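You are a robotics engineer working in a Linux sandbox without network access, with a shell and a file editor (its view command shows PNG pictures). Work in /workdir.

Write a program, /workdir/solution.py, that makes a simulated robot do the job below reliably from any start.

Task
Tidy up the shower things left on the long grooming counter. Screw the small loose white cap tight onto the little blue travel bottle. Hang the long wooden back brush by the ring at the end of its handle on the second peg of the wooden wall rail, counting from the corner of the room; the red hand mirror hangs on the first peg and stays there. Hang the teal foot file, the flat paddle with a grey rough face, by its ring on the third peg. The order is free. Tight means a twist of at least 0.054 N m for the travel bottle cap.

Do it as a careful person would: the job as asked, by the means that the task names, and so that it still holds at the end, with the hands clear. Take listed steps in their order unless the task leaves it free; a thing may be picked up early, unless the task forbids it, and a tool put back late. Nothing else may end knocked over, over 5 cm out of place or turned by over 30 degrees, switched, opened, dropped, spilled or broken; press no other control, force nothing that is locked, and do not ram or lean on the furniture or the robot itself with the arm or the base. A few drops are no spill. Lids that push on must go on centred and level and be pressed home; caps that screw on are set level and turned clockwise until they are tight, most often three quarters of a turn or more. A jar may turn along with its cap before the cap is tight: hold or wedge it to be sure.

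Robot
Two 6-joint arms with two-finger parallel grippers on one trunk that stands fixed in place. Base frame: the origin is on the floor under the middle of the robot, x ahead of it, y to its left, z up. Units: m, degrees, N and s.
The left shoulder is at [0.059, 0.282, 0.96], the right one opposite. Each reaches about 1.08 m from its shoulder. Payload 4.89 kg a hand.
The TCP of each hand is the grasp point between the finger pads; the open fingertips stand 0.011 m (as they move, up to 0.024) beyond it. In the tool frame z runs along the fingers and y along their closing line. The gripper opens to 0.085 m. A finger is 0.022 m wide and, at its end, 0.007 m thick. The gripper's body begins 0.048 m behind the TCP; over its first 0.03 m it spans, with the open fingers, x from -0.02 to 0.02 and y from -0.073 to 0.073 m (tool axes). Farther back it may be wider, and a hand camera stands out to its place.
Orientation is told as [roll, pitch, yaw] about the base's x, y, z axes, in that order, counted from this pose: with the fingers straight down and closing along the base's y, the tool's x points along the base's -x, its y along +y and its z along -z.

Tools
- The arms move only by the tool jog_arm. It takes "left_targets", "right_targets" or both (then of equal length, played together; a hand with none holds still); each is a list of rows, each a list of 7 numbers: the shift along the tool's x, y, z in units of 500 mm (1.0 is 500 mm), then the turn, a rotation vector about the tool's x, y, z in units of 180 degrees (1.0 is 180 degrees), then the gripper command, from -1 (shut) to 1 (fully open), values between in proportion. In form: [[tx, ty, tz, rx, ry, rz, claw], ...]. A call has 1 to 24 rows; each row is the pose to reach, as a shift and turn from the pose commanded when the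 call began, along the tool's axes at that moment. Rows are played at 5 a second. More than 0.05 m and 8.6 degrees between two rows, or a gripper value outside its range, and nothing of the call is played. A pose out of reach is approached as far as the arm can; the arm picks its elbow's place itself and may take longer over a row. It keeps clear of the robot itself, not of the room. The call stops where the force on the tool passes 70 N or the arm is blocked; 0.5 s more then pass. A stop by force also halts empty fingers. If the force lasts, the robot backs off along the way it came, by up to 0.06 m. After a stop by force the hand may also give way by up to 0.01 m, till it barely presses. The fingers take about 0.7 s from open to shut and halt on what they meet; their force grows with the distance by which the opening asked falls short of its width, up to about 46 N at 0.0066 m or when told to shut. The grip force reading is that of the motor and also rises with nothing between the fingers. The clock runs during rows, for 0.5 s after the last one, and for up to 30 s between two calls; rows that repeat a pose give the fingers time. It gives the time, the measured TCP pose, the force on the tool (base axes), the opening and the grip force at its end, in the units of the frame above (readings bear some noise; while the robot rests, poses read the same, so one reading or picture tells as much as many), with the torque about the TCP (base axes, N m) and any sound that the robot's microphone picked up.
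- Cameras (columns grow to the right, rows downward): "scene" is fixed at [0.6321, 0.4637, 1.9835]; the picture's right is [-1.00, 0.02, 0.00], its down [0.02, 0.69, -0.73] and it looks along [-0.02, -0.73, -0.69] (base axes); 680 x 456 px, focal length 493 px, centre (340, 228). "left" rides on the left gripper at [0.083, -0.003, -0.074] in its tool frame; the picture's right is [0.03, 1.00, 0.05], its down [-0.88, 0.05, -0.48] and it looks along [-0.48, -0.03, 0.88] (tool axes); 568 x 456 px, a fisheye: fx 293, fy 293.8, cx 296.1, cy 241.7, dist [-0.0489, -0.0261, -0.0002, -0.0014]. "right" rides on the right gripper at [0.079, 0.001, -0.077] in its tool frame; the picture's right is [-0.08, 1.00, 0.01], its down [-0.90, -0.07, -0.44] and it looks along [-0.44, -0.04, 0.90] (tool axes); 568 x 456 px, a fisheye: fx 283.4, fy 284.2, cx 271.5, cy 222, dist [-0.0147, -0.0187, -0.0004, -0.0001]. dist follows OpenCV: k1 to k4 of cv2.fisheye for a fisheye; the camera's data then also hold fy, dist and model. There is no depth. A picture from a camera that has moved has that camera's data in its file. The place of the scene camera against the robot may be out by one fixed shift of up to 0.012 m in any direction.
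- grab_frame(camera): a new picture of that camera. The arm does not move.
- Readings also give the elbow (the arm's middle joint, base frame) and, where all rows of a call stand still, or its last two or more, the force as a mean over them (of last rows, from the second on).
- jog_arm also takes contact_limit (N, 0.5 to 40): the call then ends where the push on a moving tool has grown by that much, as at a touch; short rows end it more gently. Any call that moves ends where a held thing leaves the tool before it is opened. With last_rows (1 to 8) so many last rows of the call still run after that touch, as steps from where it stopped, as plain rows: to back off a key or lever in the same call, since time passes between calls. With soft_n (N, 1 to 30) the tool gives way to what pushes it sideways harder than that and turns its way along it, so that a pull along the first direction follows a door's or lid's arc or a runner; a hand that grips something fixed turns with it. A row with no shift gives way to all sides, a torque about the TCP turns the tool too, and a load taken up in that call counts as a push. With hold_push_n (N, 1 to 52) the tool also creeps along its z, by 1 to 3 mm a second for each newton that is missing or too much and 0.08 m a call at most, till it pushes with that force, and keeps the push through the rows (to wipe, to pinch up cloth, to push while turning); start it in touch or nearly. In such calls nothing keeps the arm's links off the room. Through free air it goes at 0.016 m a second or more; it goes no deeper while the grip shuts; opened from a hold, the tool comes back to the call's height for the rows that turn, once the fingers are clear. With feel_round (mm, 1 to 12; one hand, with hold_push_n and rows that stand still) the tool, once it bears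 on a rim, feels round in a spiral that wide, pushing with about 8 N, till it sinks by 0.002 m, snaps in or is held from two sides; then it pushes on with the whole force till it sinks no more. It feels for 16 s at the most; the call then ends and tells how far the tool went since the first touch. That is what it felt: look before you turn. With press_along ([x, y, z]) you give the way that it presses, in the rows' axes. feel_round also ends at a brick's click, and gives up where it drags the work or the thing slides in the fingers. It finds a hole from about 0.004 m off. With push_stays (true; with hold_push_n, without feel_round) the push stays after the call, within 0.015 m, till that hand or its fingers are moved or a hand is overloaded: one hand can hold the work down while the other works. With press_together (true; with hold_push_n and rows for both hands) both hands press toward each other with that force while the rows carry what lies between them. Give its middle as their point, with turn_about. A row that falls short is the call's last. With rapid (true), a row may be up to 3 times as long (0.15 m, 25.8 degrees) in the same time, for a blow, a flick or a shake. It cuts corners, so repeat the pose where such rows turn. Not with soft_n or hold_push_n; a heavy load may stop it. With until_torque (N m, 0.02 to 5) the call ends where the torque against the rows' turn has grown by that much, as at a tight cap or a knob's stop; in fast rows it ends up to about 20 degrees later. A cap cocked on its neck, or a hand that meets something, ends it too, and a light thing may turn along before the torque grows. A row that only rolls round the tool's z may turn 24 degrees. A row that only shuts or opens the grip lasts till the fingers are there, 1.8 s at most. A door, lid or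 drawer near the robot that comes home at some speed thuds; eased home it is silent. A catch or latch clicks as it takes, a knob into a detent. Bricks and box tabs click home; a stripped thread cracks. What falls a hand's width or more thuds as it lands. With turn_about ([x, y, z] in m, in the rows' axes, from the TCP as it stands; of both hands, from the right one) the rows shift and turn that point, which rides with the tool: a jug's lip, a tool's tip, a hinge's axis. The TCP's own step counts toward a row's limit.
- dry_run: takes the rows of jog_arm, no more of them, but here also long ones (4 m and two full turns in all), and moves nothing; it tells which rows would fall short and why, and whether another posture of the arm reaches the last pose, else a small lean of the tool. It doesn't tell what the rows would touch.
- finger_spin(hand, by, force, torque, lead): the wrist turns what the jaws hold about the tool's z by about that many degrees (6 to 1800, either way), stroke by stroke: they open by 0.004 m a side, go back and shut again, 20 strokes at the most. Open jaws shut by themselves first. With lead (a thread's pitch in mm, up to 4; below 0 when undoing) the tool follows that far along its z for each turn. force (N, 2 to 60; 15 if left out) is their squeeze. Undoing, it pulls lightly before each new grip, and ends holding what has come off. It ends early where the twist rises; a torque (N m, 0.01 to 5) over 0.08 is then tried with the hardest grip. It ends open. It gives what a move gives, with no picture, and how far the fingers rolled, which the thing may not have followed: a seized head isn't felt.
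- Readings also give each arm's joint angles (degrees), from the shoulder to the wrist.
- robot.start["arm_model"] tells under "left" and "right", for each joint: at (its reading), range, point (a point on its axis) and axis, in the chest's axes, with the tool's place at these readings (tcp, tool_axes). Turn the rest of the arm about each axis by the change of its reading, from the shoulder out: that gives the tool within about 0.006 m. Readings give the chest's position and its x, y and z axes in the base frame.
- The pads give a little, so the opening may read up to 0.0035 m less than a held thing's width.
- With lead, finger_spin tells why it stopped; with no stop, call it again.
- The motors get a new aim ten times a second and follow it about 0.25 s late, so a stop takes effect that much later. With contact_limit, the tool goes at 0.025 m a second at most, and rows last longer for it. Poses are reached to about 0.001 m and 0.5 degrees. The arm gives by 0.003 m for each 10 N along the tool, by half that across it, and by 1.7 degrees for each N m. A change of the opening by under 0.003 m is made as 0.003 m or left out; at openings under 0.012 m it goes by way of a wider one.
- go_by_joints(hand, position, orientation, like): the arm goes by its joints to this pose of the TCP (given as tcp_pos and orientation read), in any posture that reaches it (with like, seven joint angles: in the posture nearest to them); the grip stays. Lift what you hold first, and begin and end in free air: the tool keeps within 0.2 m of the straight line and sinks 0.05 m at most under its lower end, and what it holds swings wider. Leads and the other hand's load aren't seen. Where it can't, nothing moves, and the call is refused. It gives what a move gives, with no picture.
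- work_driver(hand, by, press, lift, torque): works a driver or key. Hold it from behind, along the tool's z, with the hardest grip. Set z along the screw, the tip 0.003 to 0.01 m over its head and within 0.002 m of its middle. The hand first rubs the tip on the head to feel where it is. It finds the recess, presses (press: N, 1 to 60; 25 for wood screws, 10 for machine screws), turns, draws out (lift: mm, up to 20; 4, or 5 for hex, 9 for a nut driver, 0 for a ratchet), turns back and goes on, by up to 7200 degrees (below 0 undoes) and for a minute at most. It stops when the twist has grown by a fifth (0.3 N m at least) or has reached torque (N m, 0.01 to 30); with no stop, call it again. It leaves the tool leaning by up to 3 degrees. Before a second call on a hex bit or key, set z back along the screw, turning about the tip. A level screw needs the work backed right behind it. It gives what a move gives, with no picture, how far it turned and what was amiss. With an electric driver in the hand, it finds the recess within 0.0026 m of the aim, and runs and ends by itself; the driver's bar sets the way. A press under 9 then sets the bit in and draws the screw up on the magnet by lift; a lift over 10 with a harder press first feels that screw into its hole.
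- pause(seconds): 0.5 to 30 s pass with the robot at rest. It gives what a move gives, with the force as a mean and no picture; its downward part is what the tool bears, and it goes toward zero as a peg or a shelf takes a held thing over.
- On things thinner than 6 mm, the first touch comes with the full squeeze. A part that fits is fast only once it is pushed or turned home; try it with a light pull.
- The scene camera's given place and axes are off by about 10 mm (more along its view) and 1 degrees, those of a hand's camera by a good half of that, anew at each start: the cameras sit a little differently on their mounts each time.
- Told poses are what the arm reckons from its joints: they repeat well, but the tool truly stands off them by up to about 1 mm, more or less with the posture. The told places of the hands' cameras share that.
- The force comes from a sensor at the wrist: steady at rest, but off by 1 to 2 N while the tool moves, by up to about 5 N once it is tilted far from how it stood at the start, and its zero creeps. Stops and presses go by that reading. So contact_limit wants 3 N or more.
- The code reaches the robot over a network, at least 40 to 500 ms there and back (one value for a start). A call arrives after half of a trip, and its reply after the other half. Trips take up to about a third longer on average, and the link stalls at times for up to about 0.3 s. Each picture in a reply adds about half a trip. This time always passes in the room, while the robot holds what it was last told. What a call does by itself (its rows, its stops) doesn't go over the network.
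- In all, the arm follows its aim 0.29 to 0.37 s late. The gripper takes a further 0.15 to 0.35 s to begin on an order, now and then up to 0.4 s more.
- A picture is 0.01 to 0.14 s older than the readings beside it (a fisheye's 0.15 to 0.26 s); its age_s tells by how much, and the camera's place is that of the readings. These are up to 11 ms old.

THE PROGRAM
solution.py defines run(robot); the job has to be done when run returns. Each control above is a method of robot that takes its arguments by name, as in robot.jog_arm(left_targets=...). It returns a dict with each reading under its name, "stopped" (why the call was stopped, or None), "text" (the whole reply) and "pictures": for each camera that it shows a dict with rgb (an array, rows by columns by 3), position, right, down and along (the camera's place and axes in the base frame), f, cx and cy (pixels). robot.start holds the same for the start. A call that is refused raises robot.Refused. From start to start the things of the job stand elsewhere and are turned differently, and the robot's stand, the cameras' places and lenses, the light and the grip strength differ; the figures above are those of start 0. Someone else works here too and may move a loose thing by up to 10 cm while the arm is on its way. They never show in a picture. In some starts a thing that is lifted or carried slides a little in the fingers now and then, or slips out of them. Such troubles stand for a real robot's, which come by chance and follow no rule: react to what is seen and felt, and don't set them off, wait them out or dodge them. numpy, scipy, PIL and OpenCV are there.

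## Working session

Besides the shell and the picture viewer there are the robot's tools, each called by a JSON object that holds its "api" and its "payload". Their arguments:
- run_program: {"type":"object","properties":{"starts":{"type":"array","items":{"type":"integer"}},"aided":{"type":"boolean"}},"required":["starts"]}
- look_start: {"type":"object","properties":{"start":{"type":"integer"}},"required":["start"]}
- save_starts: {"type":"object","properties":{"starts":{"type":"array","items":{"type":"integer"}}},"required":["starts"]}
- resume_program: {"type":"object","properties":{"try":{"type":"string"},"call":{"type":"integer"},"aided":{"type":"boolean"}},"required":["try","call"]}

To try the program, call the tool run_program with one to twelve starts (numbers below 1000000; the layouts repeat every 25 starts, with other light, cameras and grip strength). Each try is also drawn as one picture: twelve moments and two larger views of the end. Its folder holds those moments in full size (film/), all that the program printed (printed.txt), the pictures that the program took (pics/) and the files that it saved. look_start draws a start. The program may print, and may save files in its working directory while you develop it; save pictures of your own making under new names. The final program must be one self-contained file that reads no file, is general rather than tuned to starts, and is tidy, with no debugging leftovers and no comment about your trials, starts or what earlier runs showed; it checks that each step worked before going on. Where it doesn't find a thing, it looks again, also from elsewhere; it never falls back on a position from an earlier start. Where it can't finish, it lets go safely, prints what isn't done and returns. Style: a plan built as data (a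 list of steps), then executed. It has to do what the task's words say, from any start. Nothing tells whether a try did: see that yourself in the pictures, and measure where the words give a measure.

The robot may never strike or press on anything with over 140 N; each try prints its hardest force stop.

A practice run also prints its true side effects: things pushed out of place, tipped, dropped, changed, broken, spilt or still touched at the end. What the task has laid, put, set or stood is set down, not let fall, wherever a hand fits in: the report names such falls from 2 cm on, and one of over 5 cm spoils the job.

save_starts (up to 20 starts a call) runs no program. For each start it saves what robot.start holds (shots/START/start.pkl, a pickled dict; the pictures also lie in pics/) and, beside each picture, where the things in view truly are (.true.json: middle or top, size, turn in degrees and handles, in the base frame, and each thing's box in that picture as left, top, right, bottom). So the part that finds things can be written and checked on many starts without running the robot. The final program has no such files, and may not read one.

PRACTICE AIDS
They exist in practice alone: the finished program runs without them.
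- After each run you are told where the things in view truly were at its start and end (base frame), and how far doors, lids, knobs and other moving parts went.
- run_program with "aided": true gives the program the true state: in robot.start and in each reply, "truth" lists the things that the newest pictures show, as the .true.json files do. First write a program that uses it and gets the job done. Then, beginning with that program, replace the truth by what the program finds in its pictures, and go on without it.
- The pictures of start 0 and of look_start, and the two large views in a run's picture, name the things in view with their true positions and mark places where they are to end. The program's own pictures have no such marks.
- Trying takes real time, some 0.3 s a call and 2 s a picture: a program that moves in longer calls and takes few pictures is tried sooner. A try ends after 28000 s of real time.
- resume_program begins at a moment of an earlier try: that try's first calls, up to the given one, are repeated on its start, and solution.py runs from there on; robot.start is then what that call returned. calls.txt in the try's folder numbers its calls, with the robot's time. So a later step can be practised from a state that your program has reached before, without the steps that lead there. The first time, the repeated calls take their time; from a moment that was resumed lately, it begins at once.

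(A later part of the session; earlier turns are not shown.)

```bash
cd /workdir/dev && cat p0_head.py p1_geometry.py p2_view.py p3_room.py
```

```text
"""Caps the travel bottle and hangs the back brush and the foot file on the wall rail.

The right hand does the looking and the carrying; the left hand holds the bottle for the last twist.
Lengths are in metres, angles in degrees. The room frame has its origin on the counter where the front
edge meets the rail's wall, with x into the counter, y out of that wall and z up.
"""
import itertools
from dataclasses import dataclass

import cv2
import numpy as np
from scipy import ndimage
from scipy.optimize import least_squares
from scipy.spatial.transform import Rotation

X, Y, UP = np.eye(3)
FINGERS_DOWN = np.diag([-1.0, 1.0, -1.0])
MIRROR = np.diag([1.0, -1.0, 1.0])
LIGHT, RED, BLUE = range(3)
COUNTER = (-0.03, 0.6), (0.02, 1.05)


class Setback(Exception):
    """A step did not come out as it should."""
def unit(v):
    v = np.asarray(v, float)
    return v / np.linalg.norm(v, axis=-1, keepdims=True)


def turn(axis, degrees):
    return Rotation.from_rotvec(unit(axis) * np.radians(degrees)).as_matrix()


def heading(degrees):
    return np.array([np.cos(np.radians(degrees)), np.sin(np.radians(degrees)), 0.0])


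def bearing(direction):
    return np.degrees(np.arctan2(direction[1], direction[0]))


def frame(origin, z, x):
    """A pose with the given z axis and an x axis as near to x as can be."""
    z = unit(z)
    y = unit(np.cross(z, x))
    return pose(origin, np.column_stack([np.cross(y, z), y, z]))


def pose(origin=(0, 0, 0), axes=np.eye(3)):
    result = np.eye(4)
    result[:3, :3], result[:3, 3] = axes, origin
    return result


def shifted(start, by):
    return pose(start[:3, 3] + by, start[:3, :3])


def carry(transform, points):
    return np.asarray(points) @ transform[:3, :3].T + transform[:3, 3]


def gap(a, b):
    """Distance in metres and angle in degrees between two poses."""
    cosine = (np.trace(a[:3, :3].T @ b[:3, :3]) - 1) / 2
    return np.linalg.norm(a[:3, 3] - b[:3, 3]), np.degrees(np.arccos(np.clip(cosine, -1, 1)))


def line(a, b, step=0.04, angle=7.5):
    """Poses along the straight way from a to b, without a."""
    distance, degrees = gap(a, b)
    count = max(1, int(np.ceil(max(distance / step, degrees / angle))))
    spin = Rotation.from_matrix(a[:3, :3].T @ b[:3, :3]).as_rotvec()
    return [pose(a[:3, 3] + (b[:3, 3] - a[:3, 3]) * k / count,
                 a[:3, :3] @ Rotation.from_rotvec(spin * k / count).as_matrix())
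            for k in range(1, count + 1)]


class Chain:
    """Closed-form kinematics of one arm; the left arm is the right one's mirror image."""

    def __init__(self, start, side):
        model = start["arm_model"][side]
        self.flip = np.eye(3) if side == "right" else MIRROR
        point = np.array(model["point"]) @ self.flip
        across, wrist = np.array(model["axis"][1]) @ self.flip, np.array(model["axis"][5]) @ self.flip
        self.root = point[0] + np.array(start["chest position"]) @ self.flip
        self.upper = np.linalg.norm(np.cross(point[3] - point[1], across))
        self.fore = np.linalg.norm(np.cross(point[4] - point[3], across))
        self.offset = abs((point[5] - point[0]) @ across)
        self.link = abs((point[6] - point[5]) @ wrist)
        self.hand = np.linalg.norm(np.cross(np.array(model["tcp"]) @ self.flip - point[5], wrist))
        self.limits = np.delete(np.array(model["range"]), 2, axis=0)

    def bones(self, joints):
        a = np.radians(joints)
        out = np.array([np.cos(a[0]), np.sin(a[0]), 0])
        across = np.array([-out[1], out[0], 0])
        elbow = self.root + self.upper * (out * np.sin(a[1]) + UP * np.cos(a[1]))
        wrist = elbow + self.fore * (out * np.sin(a[1] + a[2]) + UP * np.cos(a[1] + a[2]))
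        dip = a[1] + a[2] - a[3]
        link = out * np.cos(dip) - UP * np.sin(dip)
        z = -(out * np.sin(dip) + UP * np.cos(dip)) * np.sin(a[4]) + across * np.cos(a[4])
        x = -link * np.cos(a[5]) - np.cross(z, link) * np.sin(a[5])
        centre = wrist + self.offset * across + self.link * link
        return [v @ self.flip for v in (self.root, elbow, wrist, centre, across, z, x)]

    def forward(self, joints):
        *_, centre, _, z, x = self.bones(joints)
        return frame(centre + self.hand * z, z, x)

    def inverse(self, tool, wrist_sign=1):
        x, z, tcp = tool[:3, 0] @ self.flip, tool[:3, 2] @ self.flip, tool[:3, 3] @ self.flip
        centre = tcp - self.hand * z - self.root
        radius = np.hypot(centre[0], centre[1])
        if radius < self.offset + 0.02:
            return None
        swing = np.arctan2(centre[1], centre[0]) - np.arcsin(self.offset / radius)
        out = np.array([np.cos(swing), np.sin(swing), 0])
        across = np.array([-out[1], out[0], 0])
        bend = wrist_sign * np.arccos(np.clip(z @ across, -1, 1))
        dip = np.arctan2(-wrist_sign * (z @ out), -wrist_sign * z[2])
        link = out * np.cos(dip) - UP * np.sin(dip)
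        roll = np.arctan2(-x @ np.cross(z, link), -x @ link)
        wrist = centre - self.link * link
        ahead, height = wrist @ out, wrist[2]
        cosine = (ahead ** 2 + height ** 2 - self.upper ** 2 - self.fore ** 2) / (2 * self.upper * self.fore)
        if abs(cosine) > 1:
            return None
        elbow = np.arccos(cosine)
        lift = np.arctan2(ahead, height) - np.arctan2(self.fore * np.sin(elbow), self.upper + self.fore * cosine)
        joints = np.degrees([swing, lift, elbow, lift + elbow - dip, bend, roll])
        joints[3] = (joints[3] - self.limits[3, 0]) % 360 + self.limits[3, 0]
        return joints if np.all((joints >= self.limits[:, 0]) & (joints <= self.limits[:, 1])) else None
def tones_of(rgb):
    """Colours as logarithmic light, redness and blueness."""
    red, green, blue = np.moveaxis(np.log(np.maximum(rgb, 0) + 12), -1, 0)
    return np.stack([(red + green + blue) / 3, red - green, blue - green], axis=-1)


class View:
    """One picture with the geometry of its camera."""

    def __init__(self, picture, mount):
        self.rgb = np.ascontiguousarray(picture["rgb"], dtype=np.float32)
        self.told = frame(picture["position"], picture["along"], picture["right"])
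        self.focal = np.array([picture["f"], picture.get("fy", picture["f"])], float)
        self.centre = np.array([picture["cx"], picture["cy"]], float)
        self.dist = picture["dist"] if picture.get("model") == "fisheye" else None
        self.open = self._open_pixels()
        self.remount(mount)

    def _open_pixels(self):
        """Where neither the black gripper nor the lens's rim is in the way."""
        peak = cv2.blur(self.rgb.max(axis=2), (3, 3))
        dark = ndimage.binary_opening(peak < 0.3 * np.percentile(peak, 70), iterations=3)
        labels, _ = ndimage.label(dark)
        outer = np.concatenate([labels[-1], labels[0, :5], labels[0, -5:]])
        hidden = ndimage.binary_dilation(dark & np.isin(labels, outer), iterations=12)
        return ~ndimage.binary_erosion(hidden, iterations=5, border_value=1)

    def remount(self, mount):
        """Corrects the told camera pose by a shift and a rotation vector in its own axes."""
        self.eye = carry(self.told, mount[:3])
        self.axes = self.told[:3, :3] @ Rotation.from_rotvec(mount[3:6]).as_matrix()

    def _stretch(self, angle):
        return 1 + sum(k * angle ** (2 * n + 2) for n, k in enumerate(self.dist))

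    def project(self, points):
        local = (np.asarray(points, float) - self.eye) @ self.axes
        if self.dist is None:
            return local[..., :2] / np.maximum(local[..., 2:], 1e-6) * self.focal + self.centre
        radius = np.maximum(np.linalg.norm(local[..., :2], axis=-1, keepdims=True), 1e-9)
        angle = np.arctan2(radius, local[..., 2:])
        return local[..., :2] / radius * angle * self._stretch(np.minimum(angle, 1.2)) * self.focal + self.centre

    def rays(self, pixels):
        flat = (np.asarray(pixels, float) - self.centre) / self.focal
        if self.dist is not None:
            angle = radius = np.maximum(np.linalg.norm(flat, axis=-1, keepdims=True), 1e-9)
            for _ in range(10):
                angle = np.minimum(radius / self._stretch(np.minimum(angle, 1.2)), 1.5)
            flat = flat / radius * np.tan(angle)
        return unit(np.concatenate([flat, np.ones_like(flat[..., :1])], axis=-1) @ self.axes.T)

    def at_height(self, pixels, height):
        rays = self.rays(pixels)
        return self.eye + rays * (height - self.eye[2]) / np.minimum(rays[..., 2:], -1e-3)

    def read(self, pixels):
        """The colours at a grid of pixels, and whether each one lies in the open."""
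        grid = np.asarray(pixels, np.float32)
        rgb = cv2.remap(self.rgb, grid, None, cv2.INTER_CUBIC, borderMode=cv2.BORDER_REPLICATE)
        return rgb, cv2.remap(self.open.astype(np.uint8), grid, None, cv2.INTER_NEAREST) > 0

    def sample(self, points):
        """The tones at a grid of points, and whether each one lies in the open."""
        rgb, seen = self.read(self.project(points))
        return tones_of(rgb), seen


def lattice(plane, xs, ys, cell):
    """Points on the x-y plane of a pose; columns run along its x and rows along its y."""
    x, y = np.meshgrid(np.arange(*xs, cell), np.arange(*ys, cell))
    return carry(plane, np.dstack([x, y, np.zeros_like(x)]))


def smooth(image, sigma):
    return cv2.GaussianBlur(np.asarray(image, np.float32), (0, 0), sigma)


def peak_of(score):
    return np.unravel_index(np.argmax(score), score.shape)


def tempered(misses):
    """Misses, one to a row, shrunk so that the large ones count for little in a least-squares fit."""
    squares = np.sum(misses ** 2, axis=-1, keepdims=True) + 1e-12
    return (misses * np.sqrt(np.log1p(squares) / squares)).ravel()
def counter_height(first, second):
    """The level at which most of two pictures from above agree."""
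    rows, columns = first.open.shape
    pixels = np.dstack(np.meshgrid(np.arange(0, columns, 2.0), np.arange(0, rows, 2.0)))
    rays = first.rays(pixels)
    steep = rays[..., 2] < -0.55

    def grain(tones):
        return tones[..., LIGHT] - smooth(tones[..., LIGHT], 1.5)

    tones, seen = first.read(pixels)
    ours = grain(tones)
    heights = np.arange(0.70, 1.02, 0.005)
    likeness = []
    for height in heights:
        tones, also = second.sample(first.eye + rays * (height - first.eye[2]) / np.minimum(rays[..., 2:], -0.1))
        theirs = grain(tones)
        spread = np.sqrt(smooth(ours ** 2, 3) * smooth(theirs ** 2, 3)) + 1e-6
        likeness.append(smooth(ours * theirs, 3) / spread * (seen & also & steep))
    votes = np.argmax(likeness, axis=0)[np.max(likeness, axis=0) > 0.6]
    return heights[1 + np.argmax(ndimage.gaussian_filter1d(np.bincount(votes, minlength=len(heights))[1:-1] * 1.0, 1))]


def find_room(views, height, yaws):
    """The room frame, from the corner where the counter meets the yellow wall and the white cabinet front."""
    cell, best = 0.005, (0.0, None)
    below = np.array([*views[0].eye[:2], height])
    for yaw in yaws:
        points = lattice(pose(below, turn(UP, yaw)), (-0.2, 1.1), (-0.9, 0.8), cell)
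        front, wall = 0, 0
        for view in views:
            tones, seen = view.sample(points)
            tones = smooth(tones, 1)
            warm = tones[..., RED] - 0.5 * tones[..., BLUE]
            pink = tones[..., RED] + tones[..., BLUE]
            front += np.clip(np.roll(warm, -1, 1) - np.roll(warm, 2, 1), -0.1, 0.1) * seen
            wall += np.clip(np.roll(pink, -2, 0) - np.roll(pink, 2, 0), -0.2, 0.2) * seen
        front = ndimage.uniform_filter1d(front, 121, axis=0, origin=-60, mode="constant")
        wall = ndimage.uniform_filter1d(wall, 61, axis=1, origin=-30, mode="constant")
        score = np.maximum(front, 0) * np.maximum(wall, 0) / (0.02 * len(views) ** 2)
        if score.max() > best[0]:
            best = score.max(), pose(points[peak_of(score)], turn(UP, yaw))
    if best[0] < 0.12:
        raise Setback("the counter's corner is not to be seen")
    return best[1] @ pose(X * 0.025)


class Calibration:
    """How the hand camera sits on its bracket, found from marks on the counter that several pictures share."""

    def __init__(self, room):
        self.room, self.height, self.doubt = room, room[2, 3], 0.03
        self.mount = np.zeros(6)
        self.views, self.marks, self.pairs = [], [], []

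    def add(self, view):
        points = lattice(self.room, (0.02, 0.42), (0.1, 0.9), 0.001)
        tones, seen = view.sample(points)
        light = tones[..., LIGHT] - smooth(tones[..., LIGHT], 20)
        keys, prints = cv2.SIFT_create(2500, contrastThreshold=0.012).detectAndCompute(
            np.clip(140 + 200 * light, 0, 255).astype(np.uint8), seen.astype(np.uint8))
        if len(keys) < 20:
            return
        spots = points[0, 0] + (np.array([key.pt for key in keys]) - 0.25) * 0.001 @ self.room[:3, :2].T
        for other, (their_pixels, their_spots, their_prints) in zip(self.views, self.marks):
            same = [(a.queryIdx, a.trainIdx) for a, b in cv2.BFMatcher().knnMatch(prints, their_prints, k=2)
                    if a.distance < 0.75 * b.distance
                    and np.linalg.norm(spots[a.queryIdx] - their_spots[a.trainIdx]) < 0.06]
            if len(same) > 10:
                ours, theirs = np.transpose(same)
                self.pairs.append((view, view.project(spots[ours]), other, their_pixels[theirs]))
        self.views.append(view)
        self.marks.append((view.project(spots), spots, prints))

    def _misses(self, guess):
        for view in self.views:
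            view.remount(guess)
        return np.concatenate([other.project(view.at_height(ours, guess[6])) - theirs
                               for view, ours, other, theirs in self.pairs])

    def solve(self):
        if len(self.pairs) < 3:
            raise Setback("the pictures of the counter share too few marks")
        guess = np.append(self.mount, self.height)
        expected, doubt = np.append(np.zeros(6), self.height), np.append(np.full(6, 0.015), self.doubt)
        for scale in (10, 3, 1, 0.5):
            guess = least_squares(lambda g: np.append(tempered(self._misses(g) / scale), (g - expected) / doubt),
                                  guess, x_scale=0.01, ftol=1e-5).x
        if np.median(np.abs(self._misses(guess))) > 1.5:
            raise Setback("the pictures of the counter do not agree")
        self.mount, self.height = guess[:6], guess[6]


def bare_spots(views, room):
    """Points on the counter's front part, each with its distance from the edge and from all that lies there."""
    cell = 0.004
    points = lattice(room, (0.0, 0.42), (0.1, 0.9), cell)
    odd, count = 0, 0
    for view in views:
        tones, seen = view.sample(points)
        tones[~seen] = np.median(tones[seen], axis=0)
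        usual = cv2.resize(ndimage.median_filter(tones[::4, ::4], (11, 11, 1)), seen.shape[::-1])
        odd += seen & (np.linalg.norm(smooth(tones - usual, 1) * (0.25, 1, 1), axis=2) > 0.08)
        count += seen
    return points, ndimage.distance_transform_edt(np.pad(2 * odd < count, 1))[1:-1, 1:-1] * cell
```

```bash
cd /workdir/dev && cat p4_shapes.py p5_arm.py
```

```text
RING_OUTER, RING_INNER, HANDLE_THICKNESS = 0.018, 0.0115, 0.009
CAP_RADIUS, CAP_HEIGHT = 0.0104, 0.013
BOTTLE_RADIUS, BOTTLE_SHOULDER, BOTTLE_HEIGHT = 0.015, 0.059, 0.081
PEG_LENGTH, PEG_RADIUS, BALL_RADIUS = 0.063, 0.004, 0.0062


def spokes(count):
    return np.array([heading(angle) for angle in np.arange(count) * 360 / count])


def handle_outline(eye, half_width, neck, head):
    """Outline of a flat thing with a ring at the origin and, toward -x, an oval head of the given half sizes."""
    outer, inner, oval = spokes(48), spokes(24), spokes(36)
    outer, oval = outer[outer[:, 0] > -0.75], oval[oval[:, 0] < 0.9]
    sides = np.repeat([-Y, Y], 24, axis=0)
    points = np.vstack([outer * RING_OUTER, inner * RING_INNER,
                        np.tile(np.outer(np.linspace(0.022, neck - 0.006, 24), -X), (2, 1)) + sides * half_width,
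                        np.sign(oval) * np.abs(oval) ** 0.72 * (*head, 0) - X * (neck + head[0])])
    outward = np.vstack([outer, -inner, sides, unit(np.sign(oval) * np.abs(oval) ** 1.28 / (*head, 1))])
    side_seen = np.sum((eye - points) * outward, axis=1) > 0
    points[:, 2] = np.where(side_seen, -1, 1) * np.sign(eye[2]) * HANDLE_THICKNESS / 2
    return points, outward


def turned_outline(eye, profile):
    """Outline of a round, upright thing with the given (radius, height) profile, as seen from above."""
    levels = np.vstack([np.linspace(a, b, 2 + int((b[1] - a[1]) / 0.003))[:-1]
                        for a, b in zip(profile, profile[1:])] + [profile[-1]])
    outward = np.tile(spokes(60), (len(levels), 1))
    radius, height = np.repeat(levels, 60, axis=0).T
    points = outward * radius[:, None] + UP * height[:, None]
    drop = eye[2] - levels[:, 1]
    cast = (points - eye)[:, :2] / (eye[2] - height)[:, None]
    clear = np.linalg.norm(cast[:, None] * drop[:, None] + eye[:2], axis=2) - levels[:, 0]
    keep = clear.min(axis=1) > -1e-5
    return points[keep], outward[keep]


def cap_outline(eye):
    return turned_outline(eye, [(CAP_RADIUS, 0), (CAP_RADIUS, CAP_HEIGHT)])


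def cap_top_outline(_eye):
    return spokes(48) * CAP_RADIUS + UP * CAP_HEIGHT, spokes(48)


def bottle_outline(eye):
    """Shoulder and neck only, since the label makes poor edges."""
    points, outward = turned_outline(eye, [(BOTTLE_RADIUS, 0.05), (BOTTLE_RADIUS, BOTTLE_SHOULDER), (0.009, 0.071),
                                           (0.0062, 0.071), (0.0062, BOTTLE_HEIGHT)])
    keep = points[:, 2] > BOTTLE_SHOULDER - 0.001
    return points[keep], outward[keep]


def peg_outline(eye):
    """Outline of a peg with its ball at the origin and its shaft toward -y."""
    around = spokes(32) @ frame((0, 0, 0), eye, Y)[:3, :3].T
    around = around[around @ unit(Y - unit(eye) * unit(eye)[1]) > -0.6]
    sides = np.repeat(unit([np.cross(eye, Y), np.cross(Y, eye)]), 14, axis=0)
    shaft = np.tile(np.outer(np.linspace(0.014, PEG_LENGTH - 0.012, 14), -Y), (2, 1))
    return np.vstack([around * BALL_RADIUS, shaft + sides * PEG_RADIUS]), np.vstack([around, sides])


@dataclass(frozen=True)
class Shape:
    """What a thing looks like: hue weighs the tones so that it stands out by about contrast."""
    name: str
    outline: object
    hue: tuple
    contrast: float
    tint: tuple = None
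    circle: tuple = None
    least_score: float = 0.0
    length: float = 0.0

    def has_tint(self, against_counter):
        return np.linalg.norm(against_counter[..., 1:] - self.tint, axis=-1) < max(0.3, 0.65 * np.hypot(*self.tint))


BRUSH = Shape("back brush", lambda eye: handle_outline(eye, 0.0098, 0.211, (0.053, 0.030)),
              (0.1, -1, -1), 0.08, (0.01, -0.22), (RING_OUTER, HANDLE_THICKNESS), 0.27, 0.317)
FILE = Shape("foot file", lambda eye: handle_outline(eye, 0.008, 0.086, (0.048, 0.021)),
             (0, -1, 0), 0.2, (-0.57, 0.22), (RING_OUTER, HANDLE_THICKNESS), 0.48, 0.182)
CAP = Shape("cap", cap_top_outline, (0.6, -1, 1), 0.15, (-0.15, 0.18), (CAP_RADIUS, CAP_HEIGHT), 0.6)
BOTTLE = Shape("bottle", bottle_outline, (-0.3, 0, 1), 0.35, (-0.55, 0.7), (BOTTLE_RADIUS, BOTTLE_SHOULDER), 0.3)
HELD_BOTTLE = Shape("bottle", bottle_outline, (0.1, -0.3, 0.8), 0.15)
PEG = Shape("peg", peg_outline, (-0.3, 1, -1), 0.25)


@dataclass
class Sighting:
    """Where a thing is, its size against its model, and the share of its outline that was found."""
    place: np.ndarray
    size: float = 1.0
    support: float = 0.0

    @property
    def point(self):
        return self.place[:3, 3]


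def traced(view, shape, sighting):
    """The model's outline points, with their pixels and outward directions in a picture."""
    points, outward = shape.outline(carry(np.linalg.inv(sighting.place), view.eye) / sighting.size)
    pixels, beyond = view.project(carry(sighting.place, [points * sighting.size + outward * d for d in (0, 1e-4)]))
    return points, pixels, unit(beyond - pixels)


def edges_near(view, shape, pixels, normals, reach):
    """For each outline pixel the best edge within reach along its normal, its strength, and whether it is in view."""
    steps = np.arange(-reach - 2, reach + 2.1, 0.5)
    rgb, seen = view.read(pixels[:, None] + normals[:, None] * steps[:, None])
    tones = ndimage.gaussian_filter1d(tones_of(rgb), 1, axis=1)
    fall = tones[:, 1:-5] - tones[:, 5:-1]
    slope = fall @ shape.hue if shape.hue else np.linalg.norm(fall * (0.6, 1, 1), axis=2)
    crest = (slope[:, 1:-1] >= slope[:, :-2]) & (slope[:, 1:-1] >= slope[:, 2:])
    merit = np.tanh(slope[:, 1:-1] / (2 * shape.contrast)) * crest
    rows, best = np.arange(len(pixels)), np.argmax(merit * (1 - 0.5 * (steps[4:-4] / reach) ** 2), axis=1)
    across = rgb[rows[:, None], best[:, None] + np.arange(9)]
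    share = np.sum((across - across[:, -1:]) * (across[:, :1] - across[:, -1:]), axis=2)
    between = (np.clip(share / (share[:, :1] + 1e-6), 0, 1).sum(axis=1) - 4.5) / 2
    found = pixels + normals * (steps[best + 4] + np.clip(between, -0.8, 0.8))[:, None]
    return found, np.clip(3 * merit[rows, best] - 0.4, 0, 1), seen[:, len(steps) // 2]


def fit(views, shape, guess, freedom, reaches=(6, 3, 2)):
    """Lays the model's outline on the pictures' edges.

    freedom holds how far the guess may be out: three shifts and three turns in its own axes, and its size.
    """
    def moved(change):
        shift, spin, growth = np.split(change[:7] * freedom, [3, 6])
        return Sighting(guess.place @ pose(shift, Rotation.from_rotvec(np.radians(spin)).as_matrix()),
                        guess.size * (1 + growth[0]))

    def misses(change):
        now = moved(change)
        return np.concatenate([np.sum((view.project(carry(now.place, points * now.size)) - found) * normals, axis=1)
                               for view, (points, _, normals), (found, _, _) in zip(views, traces, edges)]
                              ) + 0.15 * change[7]

    change = np.zeros(8)
    for reach in reaches:
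        traces = [traced(view, shape, moved(change)) for view in views]
        edges = [edges_near(view, shape, *trace[1:], reach) for view, trace in zip(views, traces)]
        seen = np.concatenate([edge[2] for edge in edges])
        weight = np.concatenate([edge[1] for edge in edges]) * seen
        change = least_squares(lambda c: np.append(weight * tempered(misses(c)[:, None] / (0.3 * reach)), c),
                               change, ftol=1e-3, max_nfev=12).x
    result = moved(change)
    result.support = np.sum(weight * (np.abs(misses(change)) < 1.3)) / max(seen.sum(), 0.6 * len(seen))
    return result


def best_fit(views, shape, guesses, freedom):
    """The best of the fits that begin at the guesses; a very good one ends the search."""
    best = Sighting(guesses[0].place)
    for guess in guesses:
        best = max(best, fit(views, shape, guess, freedom, (8, 4, 2, 2)), key=lambda found: found.support)
        if best.support > 0.85:
            break
    return best


def off_counter(shape):
    """A flat thing's shape for use before any background: its outer edges, of whatever colours."""
    def outline(eye):
        points, outward = shape.outline(eye)
        outer = (np.hypot(points[:, 0], points[:, 1]) > RING_INNER + 0.001) & (points[:, 0] > -0.08)
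        return points[outer], outward[outer]

    return Shape(shape.name, outline, None, 0.06)


def circles_on(views, shape, points, cell):
    """The likeliest places on a lattice for the shape's round part."""
    radius, height = shape.circle
    span = np.arange(-int(radius / cell) - 3, int(radius / cell) + 4) * cell
    offsets = np.array(np.meshgrid(span, span))
    distance = np.hypot(*offsets) + 1e-9
    band = np.exp(-((distance - radius) / (0.7 * cell)) ** 2)
    score, count = 0, 0
    for view in views:
        tones, seen = view.sample(points + UP * height)
        seen &= unit(view.eye - points)[..., 2] > 0.5
        slopes = np.array(np.gradient(smooth(tones @ shape.hue, 0.7))[::-1])
        alike = shape.has_tint(tones - np.median(tones[seen], axis=0))
        slopes *= (seen & alike) / np.hypot(np.hypot(*slopes), shape.contrast / 2)
        score -= sum(cv2.filter2D(slope, -1, offset / distance * band) for slope, offset in zip(slopes, offsets))
        count += seen
    score /= band.sum() * np.maximum(count, 0.6 * len(views))
    peaks = (score == ndimage.maximum_filter(score, 9)) & (score > max(0.15, 0.5 * score.max()))
    return points[peaks][np.argsort(-score[peaks])[:10]]


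def salience(views, shape, sighting, yaws=(0,)):
    """How clearly, from -1 to 1, the inside of the outline stands out, with the thing turned by each yaw."""
    places = [sighting.place @ pose(axes=turn(UP, yaw)) for yaw in yaws]
    score, count, total = 0, 0, 0
    for view in views:
        points, outward = shape.outline(carry(np.linalg.inv(sighting.place), view.eye))
        (inside, seen), (outside, also) = (
            view.sample([carry(place, points * sighting.size + outward * by) for place in places])
            for by in (-0.0025, 0.004))
        clear = np.tanh((inside - outside) @ shape.hue / shape.contrast) * shape.has_tint(inside - outside)
        score += np.sum(clear * (seen & also), axis=1)
        count += np.sum(seen & also, axis=1)
        total += len(points)
    return score / np.maximum(count, 0.6 * total)


def find_on_counter(views, shape, room, near=None):
    """The best sighting of a thing on the counter, if near is given then about that point; else None."""
    best, best_score = None, shape.least_score
    for spot in circles_on(views, shape, lattice(room, *COUNTER, 0.002), 0.002):
        if near is not None and np.linalg.norm((spot - near)[:2]) > 0.14 + shape.length / 2:
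            continue
        guess = Sighting(pose(spot))
        if shape.length:
            guess = Sighting(pose(spot + UP * HANDLE_THICKNESS / 2))
            guess.place[:3, :3] = turn(UP, np.argmax(salience(views, shape, guess, range(360))))
        found = fit(views, shape, guess, (0.01, 0.01, 0, 0, 0, 3 * bool(shape.length), 0.02))
        score = found.support * salience(views, shape, found)[0]
        if score > best_score and abs(found.size - 1) < 0.15:
            best, best_score = found, score
    return best


def find_rail(view, room):
    """The middle of the rail in the room frame: a band of wood across the yellow wall."""
    points = lattice(frame((0, 0.015, 0), -Y, X), (0.0, 0.75), (0.25, 0.75), 0.005)
    tones, seen = view.sample(carry(room, points))
    pink = tones[..., RED] + tones[..., BLUE]
    wood = np.clip((pink - np.percentile(pink[seen], 35) - 0.08) / 0.1, 0, 1) * seen
    wood *= tones[..., RED] > np.median(tones[seen][:, RED]) + 0.05
    band = ndimage.uniform_filter(wood, (10, 80), mode="constant")
    score = band - np.maximum(np.roll(band, 13, axis=0), np.roll(band, -13, axis=0))
    if score.max() < 0.3:
        raise Setback("the rail is not to be seen")
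    return points[peak_of(score)]


def find_pegs(views, room, rail):
    """The two pegs after the red mirror's, by their numbers, as poses of their balls with y out of the wall."""
    cell = 0.0025
    xs, ys, zs = rail[0] + np.array([-0.26, 0.26]), (-0.03, 0.13), rail[2] + np.arange(-0.04, 0.04, cell)
    points = np.array([lattice(shifted(room, UP * z), xs, ys, cell) for z in zs])
    brass, red, count = 1, 1, 0
    for view in views:
        tones, seen = view.sample(points.reshape(-1, points.shape[2], 3))
        tones -= np.median(view.sample(lattice(room @ frame(rail, -Y, X), (-0.1, 0.1), (-0.015, 0.015), cell))[0], (0, 1))
        pink = tones[..., RED] + tones[..., BLUE]
        brass = brass * np.where(seen, np.clip(tones @ PEG.hue / 0.8, 0, 1) * (pink < 0.15), 1)
        red = red * np.where(seen, np.clip(pink / 0.4, 0, 1), 1)
        count = count + seen
    brass, red = (np.reshape(layer * (count > 1), points.shape[:3]) for layer in (brass, red))
    red = ndimage.uniform_filter(red, (12, 3, 5))
    if red.max() < 0.4:
        raise Setback("the red mirror is not to be seen")
    mirror = points[peak_of(red)]
    rods = ndimage.uniform_filter(brass, (3, 27, 3), mode="constant")
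    peaks = (rods == ndimage.maximum_filter(rods, (len(zs) * 2, 130, 41))) & (rods > 0.25)
    pegs = []
    for middle in sorted(points[peaks], key=lambda point: -point @ room[:3, 0]):
        if (mirror - middle) @ room[:3, 0] > 0.05:
            found = max((fit(views, PEG, Sighting(pose(middle, room[:3, :3]) @ pose(Y * out)),
                             (0.01, 0.01, 0.01, 2, 0, 2, 0.03)) for out in (0.02, 0.028, 0.036)),
                        key=lambda sighting: sighting.support)
            pegs += [found.point] * bool(found.support > 0.68)
    spacing = -np.diff(np.array([mirror] + pegs[:2]) @ room[:3, 0])
    if len(pegs) < 2 or np.ptp(spacing) > 0.03:
        raise Setback("the pegs beside the mirror are not to be seen")
    return {number: frame(ball, UP, pegs[0] - pegs[1]) for number, ball in enumerate(pegs[:2], 2)}


def hangs_on(view, peg):
    """Whether a handle stands out from the yellow wall right under the peg."""
    for depth in np.arange(0, PEG_LENGTH, 0.005):
        points = lattice(peg @ frame(-Y * depth, -Y, X), (-0.024, 0.025), (-0.085, -0.045), 0.004)
        tones, seen = view.sample(points[:, ::6])
        step = tones[:, 1:2] - tones[:, ::2]
        if np.mean(seen.all(axis=1) & np.all(step[..., BLUE] + np.abs(step[..., RED]) > 0.055, axis=1)) > 0.6:
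            return True
    return False
EYE = np.array([0.08, 0.0, -0.077])
FINGERTIPS = 0.023
KEEP_OUT = {
    "wall": [(-0.06, -0.3, -1.0), (1.0, 0.0, 2.0)],
    "rail and what hangs on it": [(0.05, 0.0, 0.14), (0.52, 0.09, 0.53)],
    "counter and what lies on it": [(-0.04, 0.0, -1.0), (1.0, 3.0, 0.085)],
    "appliances and wall cabinets": [(0.44, 0.0, 0.0), (1.0, 3.0, 2.0)],
    "jugs and tall bottles": [(0.17, 0.82, 0.0), (1.0, 3.0, 0.22)],
}


class Arm:
    """One arm with its readings and its ways of moving."""

    def __init__(self, robot, readings, side):
        self.robot, self.readings, self.side = robot, readings, side
        self.chain = Chain(robot.start, side)
        self.shoulder = self.chain.root @ self.chain.flip
        self.opening = self.read("width")

    def read(self, name):
        return self.readings[f"{self.side}_{name}"]

    @property
    def tool(self):
        axes = Rotation.from_euler("xyz", self.read("orientation"), degrees=True).as_matrix()
        return pose(self.read("tcp_pos"), axes @ FINGERS_DOWN)

    @property
    def joints(self):
        return np.delete(self.read("joint angles"), 2)

    def posture(self, tool):
        return self.chain.inverse(tool, np.sign(self.joints[4]))

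    def reaches(self, *tools):
        """Whether the poses leave the elbow bent, the hand clear of the forearm and the roll short of its stops."""
        postures = [self.posture(tool) for tool in tools]
        return all(joints is not None and joints[2] > 14 and abs(joints[4]) < 151 and abs(joints[5]) < 171
                   and np.abs(joints - postures[0]).max() < 90 for joints in postures)

    def within_reach(self, tool):
        """The pose, drawn toward the shoulder and turned about the vertical as far as is needed to reach it."""
        inward = heading(bearing(self.shoulder - tool[:3, 3]))
        for back, yaw in sorted(itertools.product(range(40), range(-8, 9)), key=lambda change: np.hypot(*change)):
            near = pose(tool[:3, 3] + inward * 0.005 * back, turn(UP, 3 * yaw) @ tool[:3, :3])
            if self.reaches(near):
                return near
        raise Setback(f"a place is out of the {self.side} hand's reach")

    def play(self, poses, **options):
        """Goes through the poses; tells whether a limit on contact or torque ended the move."""
        goal = poses[-1]
        while poses:
            start = self.tool
            steps = [np.linalg.inv(start) @ p for p in itertools.takewhile(lambda p: gap(start, p)[1] < 150, poses[:24])]
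            rows = [[*step[:3, 3] / 0.5, *Rotation.from_matrix(step[:3, :3]).as_rotvec() / np.pi,
                     min(self.opening / 0.0425 - 1, 1)] for step in steps]
            self.readings.update(self.robot.jog_arm(**{f"{self.side}_targets": np.array(rows).tolist()}, **options))
            stopped = self.readings["stopped"]
            if stopped and ("asked" in stopped or "feel_round" in options):
                return True
            if stopped or "out of reach" in self.readings["text"]:
                raise Setback(stopped or f"the {self.side} hand fell short of {goal[:3, 3].round(2)}")
            poses = poses[len(steps):]
        return False

    def move(self, goal, step=0.04, angle=7.5, **options):
        return self.play(line(self.tool, goal, step, angle), **options)

    def grip(self, opening):
        self.opening = opening
        self.play([self.tool])

    def postures_to(self, joints, count):
        start = self.posture(self.tool)
        return np.linspace(self.joints if start is None else start, joints, count)

    def swing(self, joints, step=0.04, angle=7.5):
        """Turns all joints evenly to the given angles."""
        fine = [self.chain.forward(between) for between in self.postures_to(joints, 300)]
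        poses = fine[:1]
        for now, after in zip(fine, fine[1:]):
            if np.any(np.greater(gap(poses[-1], after), (step, angle))):
                poses.append(now)
        self.play(poses[1:] + fine[-1:])

    def change_posture(self, joints):
        tool = self.chain.forward(joints)
        angles = Rotation.from_matrix(tool[:3, :3] @ FINGERS_DOWN).as_euler("xyz", degrees=True)
        self.readings.update(self.robot.go_by_joints(hand=self.side, position=tool[:3, 3].tolist(),
                                                     orientation=angles.tolist(), like=np.insert(joints, 2, 0).tolist()))
        if np.abs(self.joints - joints).max() > 10:
            raise Setback(f"the {self.side} arm did not take its posture")

    def clearances(self, joints, room, trailing):
        """The room between each part of the arm and each box to keep out of; a load may trail toward the tool's -x."""
        _, elbow, wrist, centre, across, z, x = self.chain.bones(joints)
        tcp = centre + self.chain.hand * z
        balls = [(elbow, 0.07), (elbow + 0.138 * across, 0.07), ((elbow + wrist) / 2, 0.045), (wrist, 0.06),
                 (wrist + self.chain.offset * across, 0.06), (centre, 0.06), (tcp - 0.09 * z, 0.06),
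                 (tcp - 0.1 * z + 0.07 * x, 0.035), (tcp, 0.02), (tcp - trailing * x, 0.03)]
        points = carry(np.linalg.inv(room), [point for point, _ in balls])[:, None]
        low, high = np.swapaxes(list(KEEP_OUT.values()), 0, 1)
        beyond = np.maximum(low - points, points - high)
        distance = np.linalg.norm(np.maximum(beyond, 0), axis=2) + np.minimum(beyond.max(axis=2), 0)
        return distance - [[radius] for _, radius in balls]

    def way_is_clear(self, goal, room, trailing):
        """Whether a swing to the pose keeps out of the boxes, or at least goes no deeper than its ends lie."""
        rooms = np.array([self.clearances(joints, room, trailing)
                          for joints in self.postures_to(self.posture(goal), 25)])
        return np.all(rooms > np.minimum(np.minimum(rooms[0], rooms[-1]), 0) - 0.012)
```

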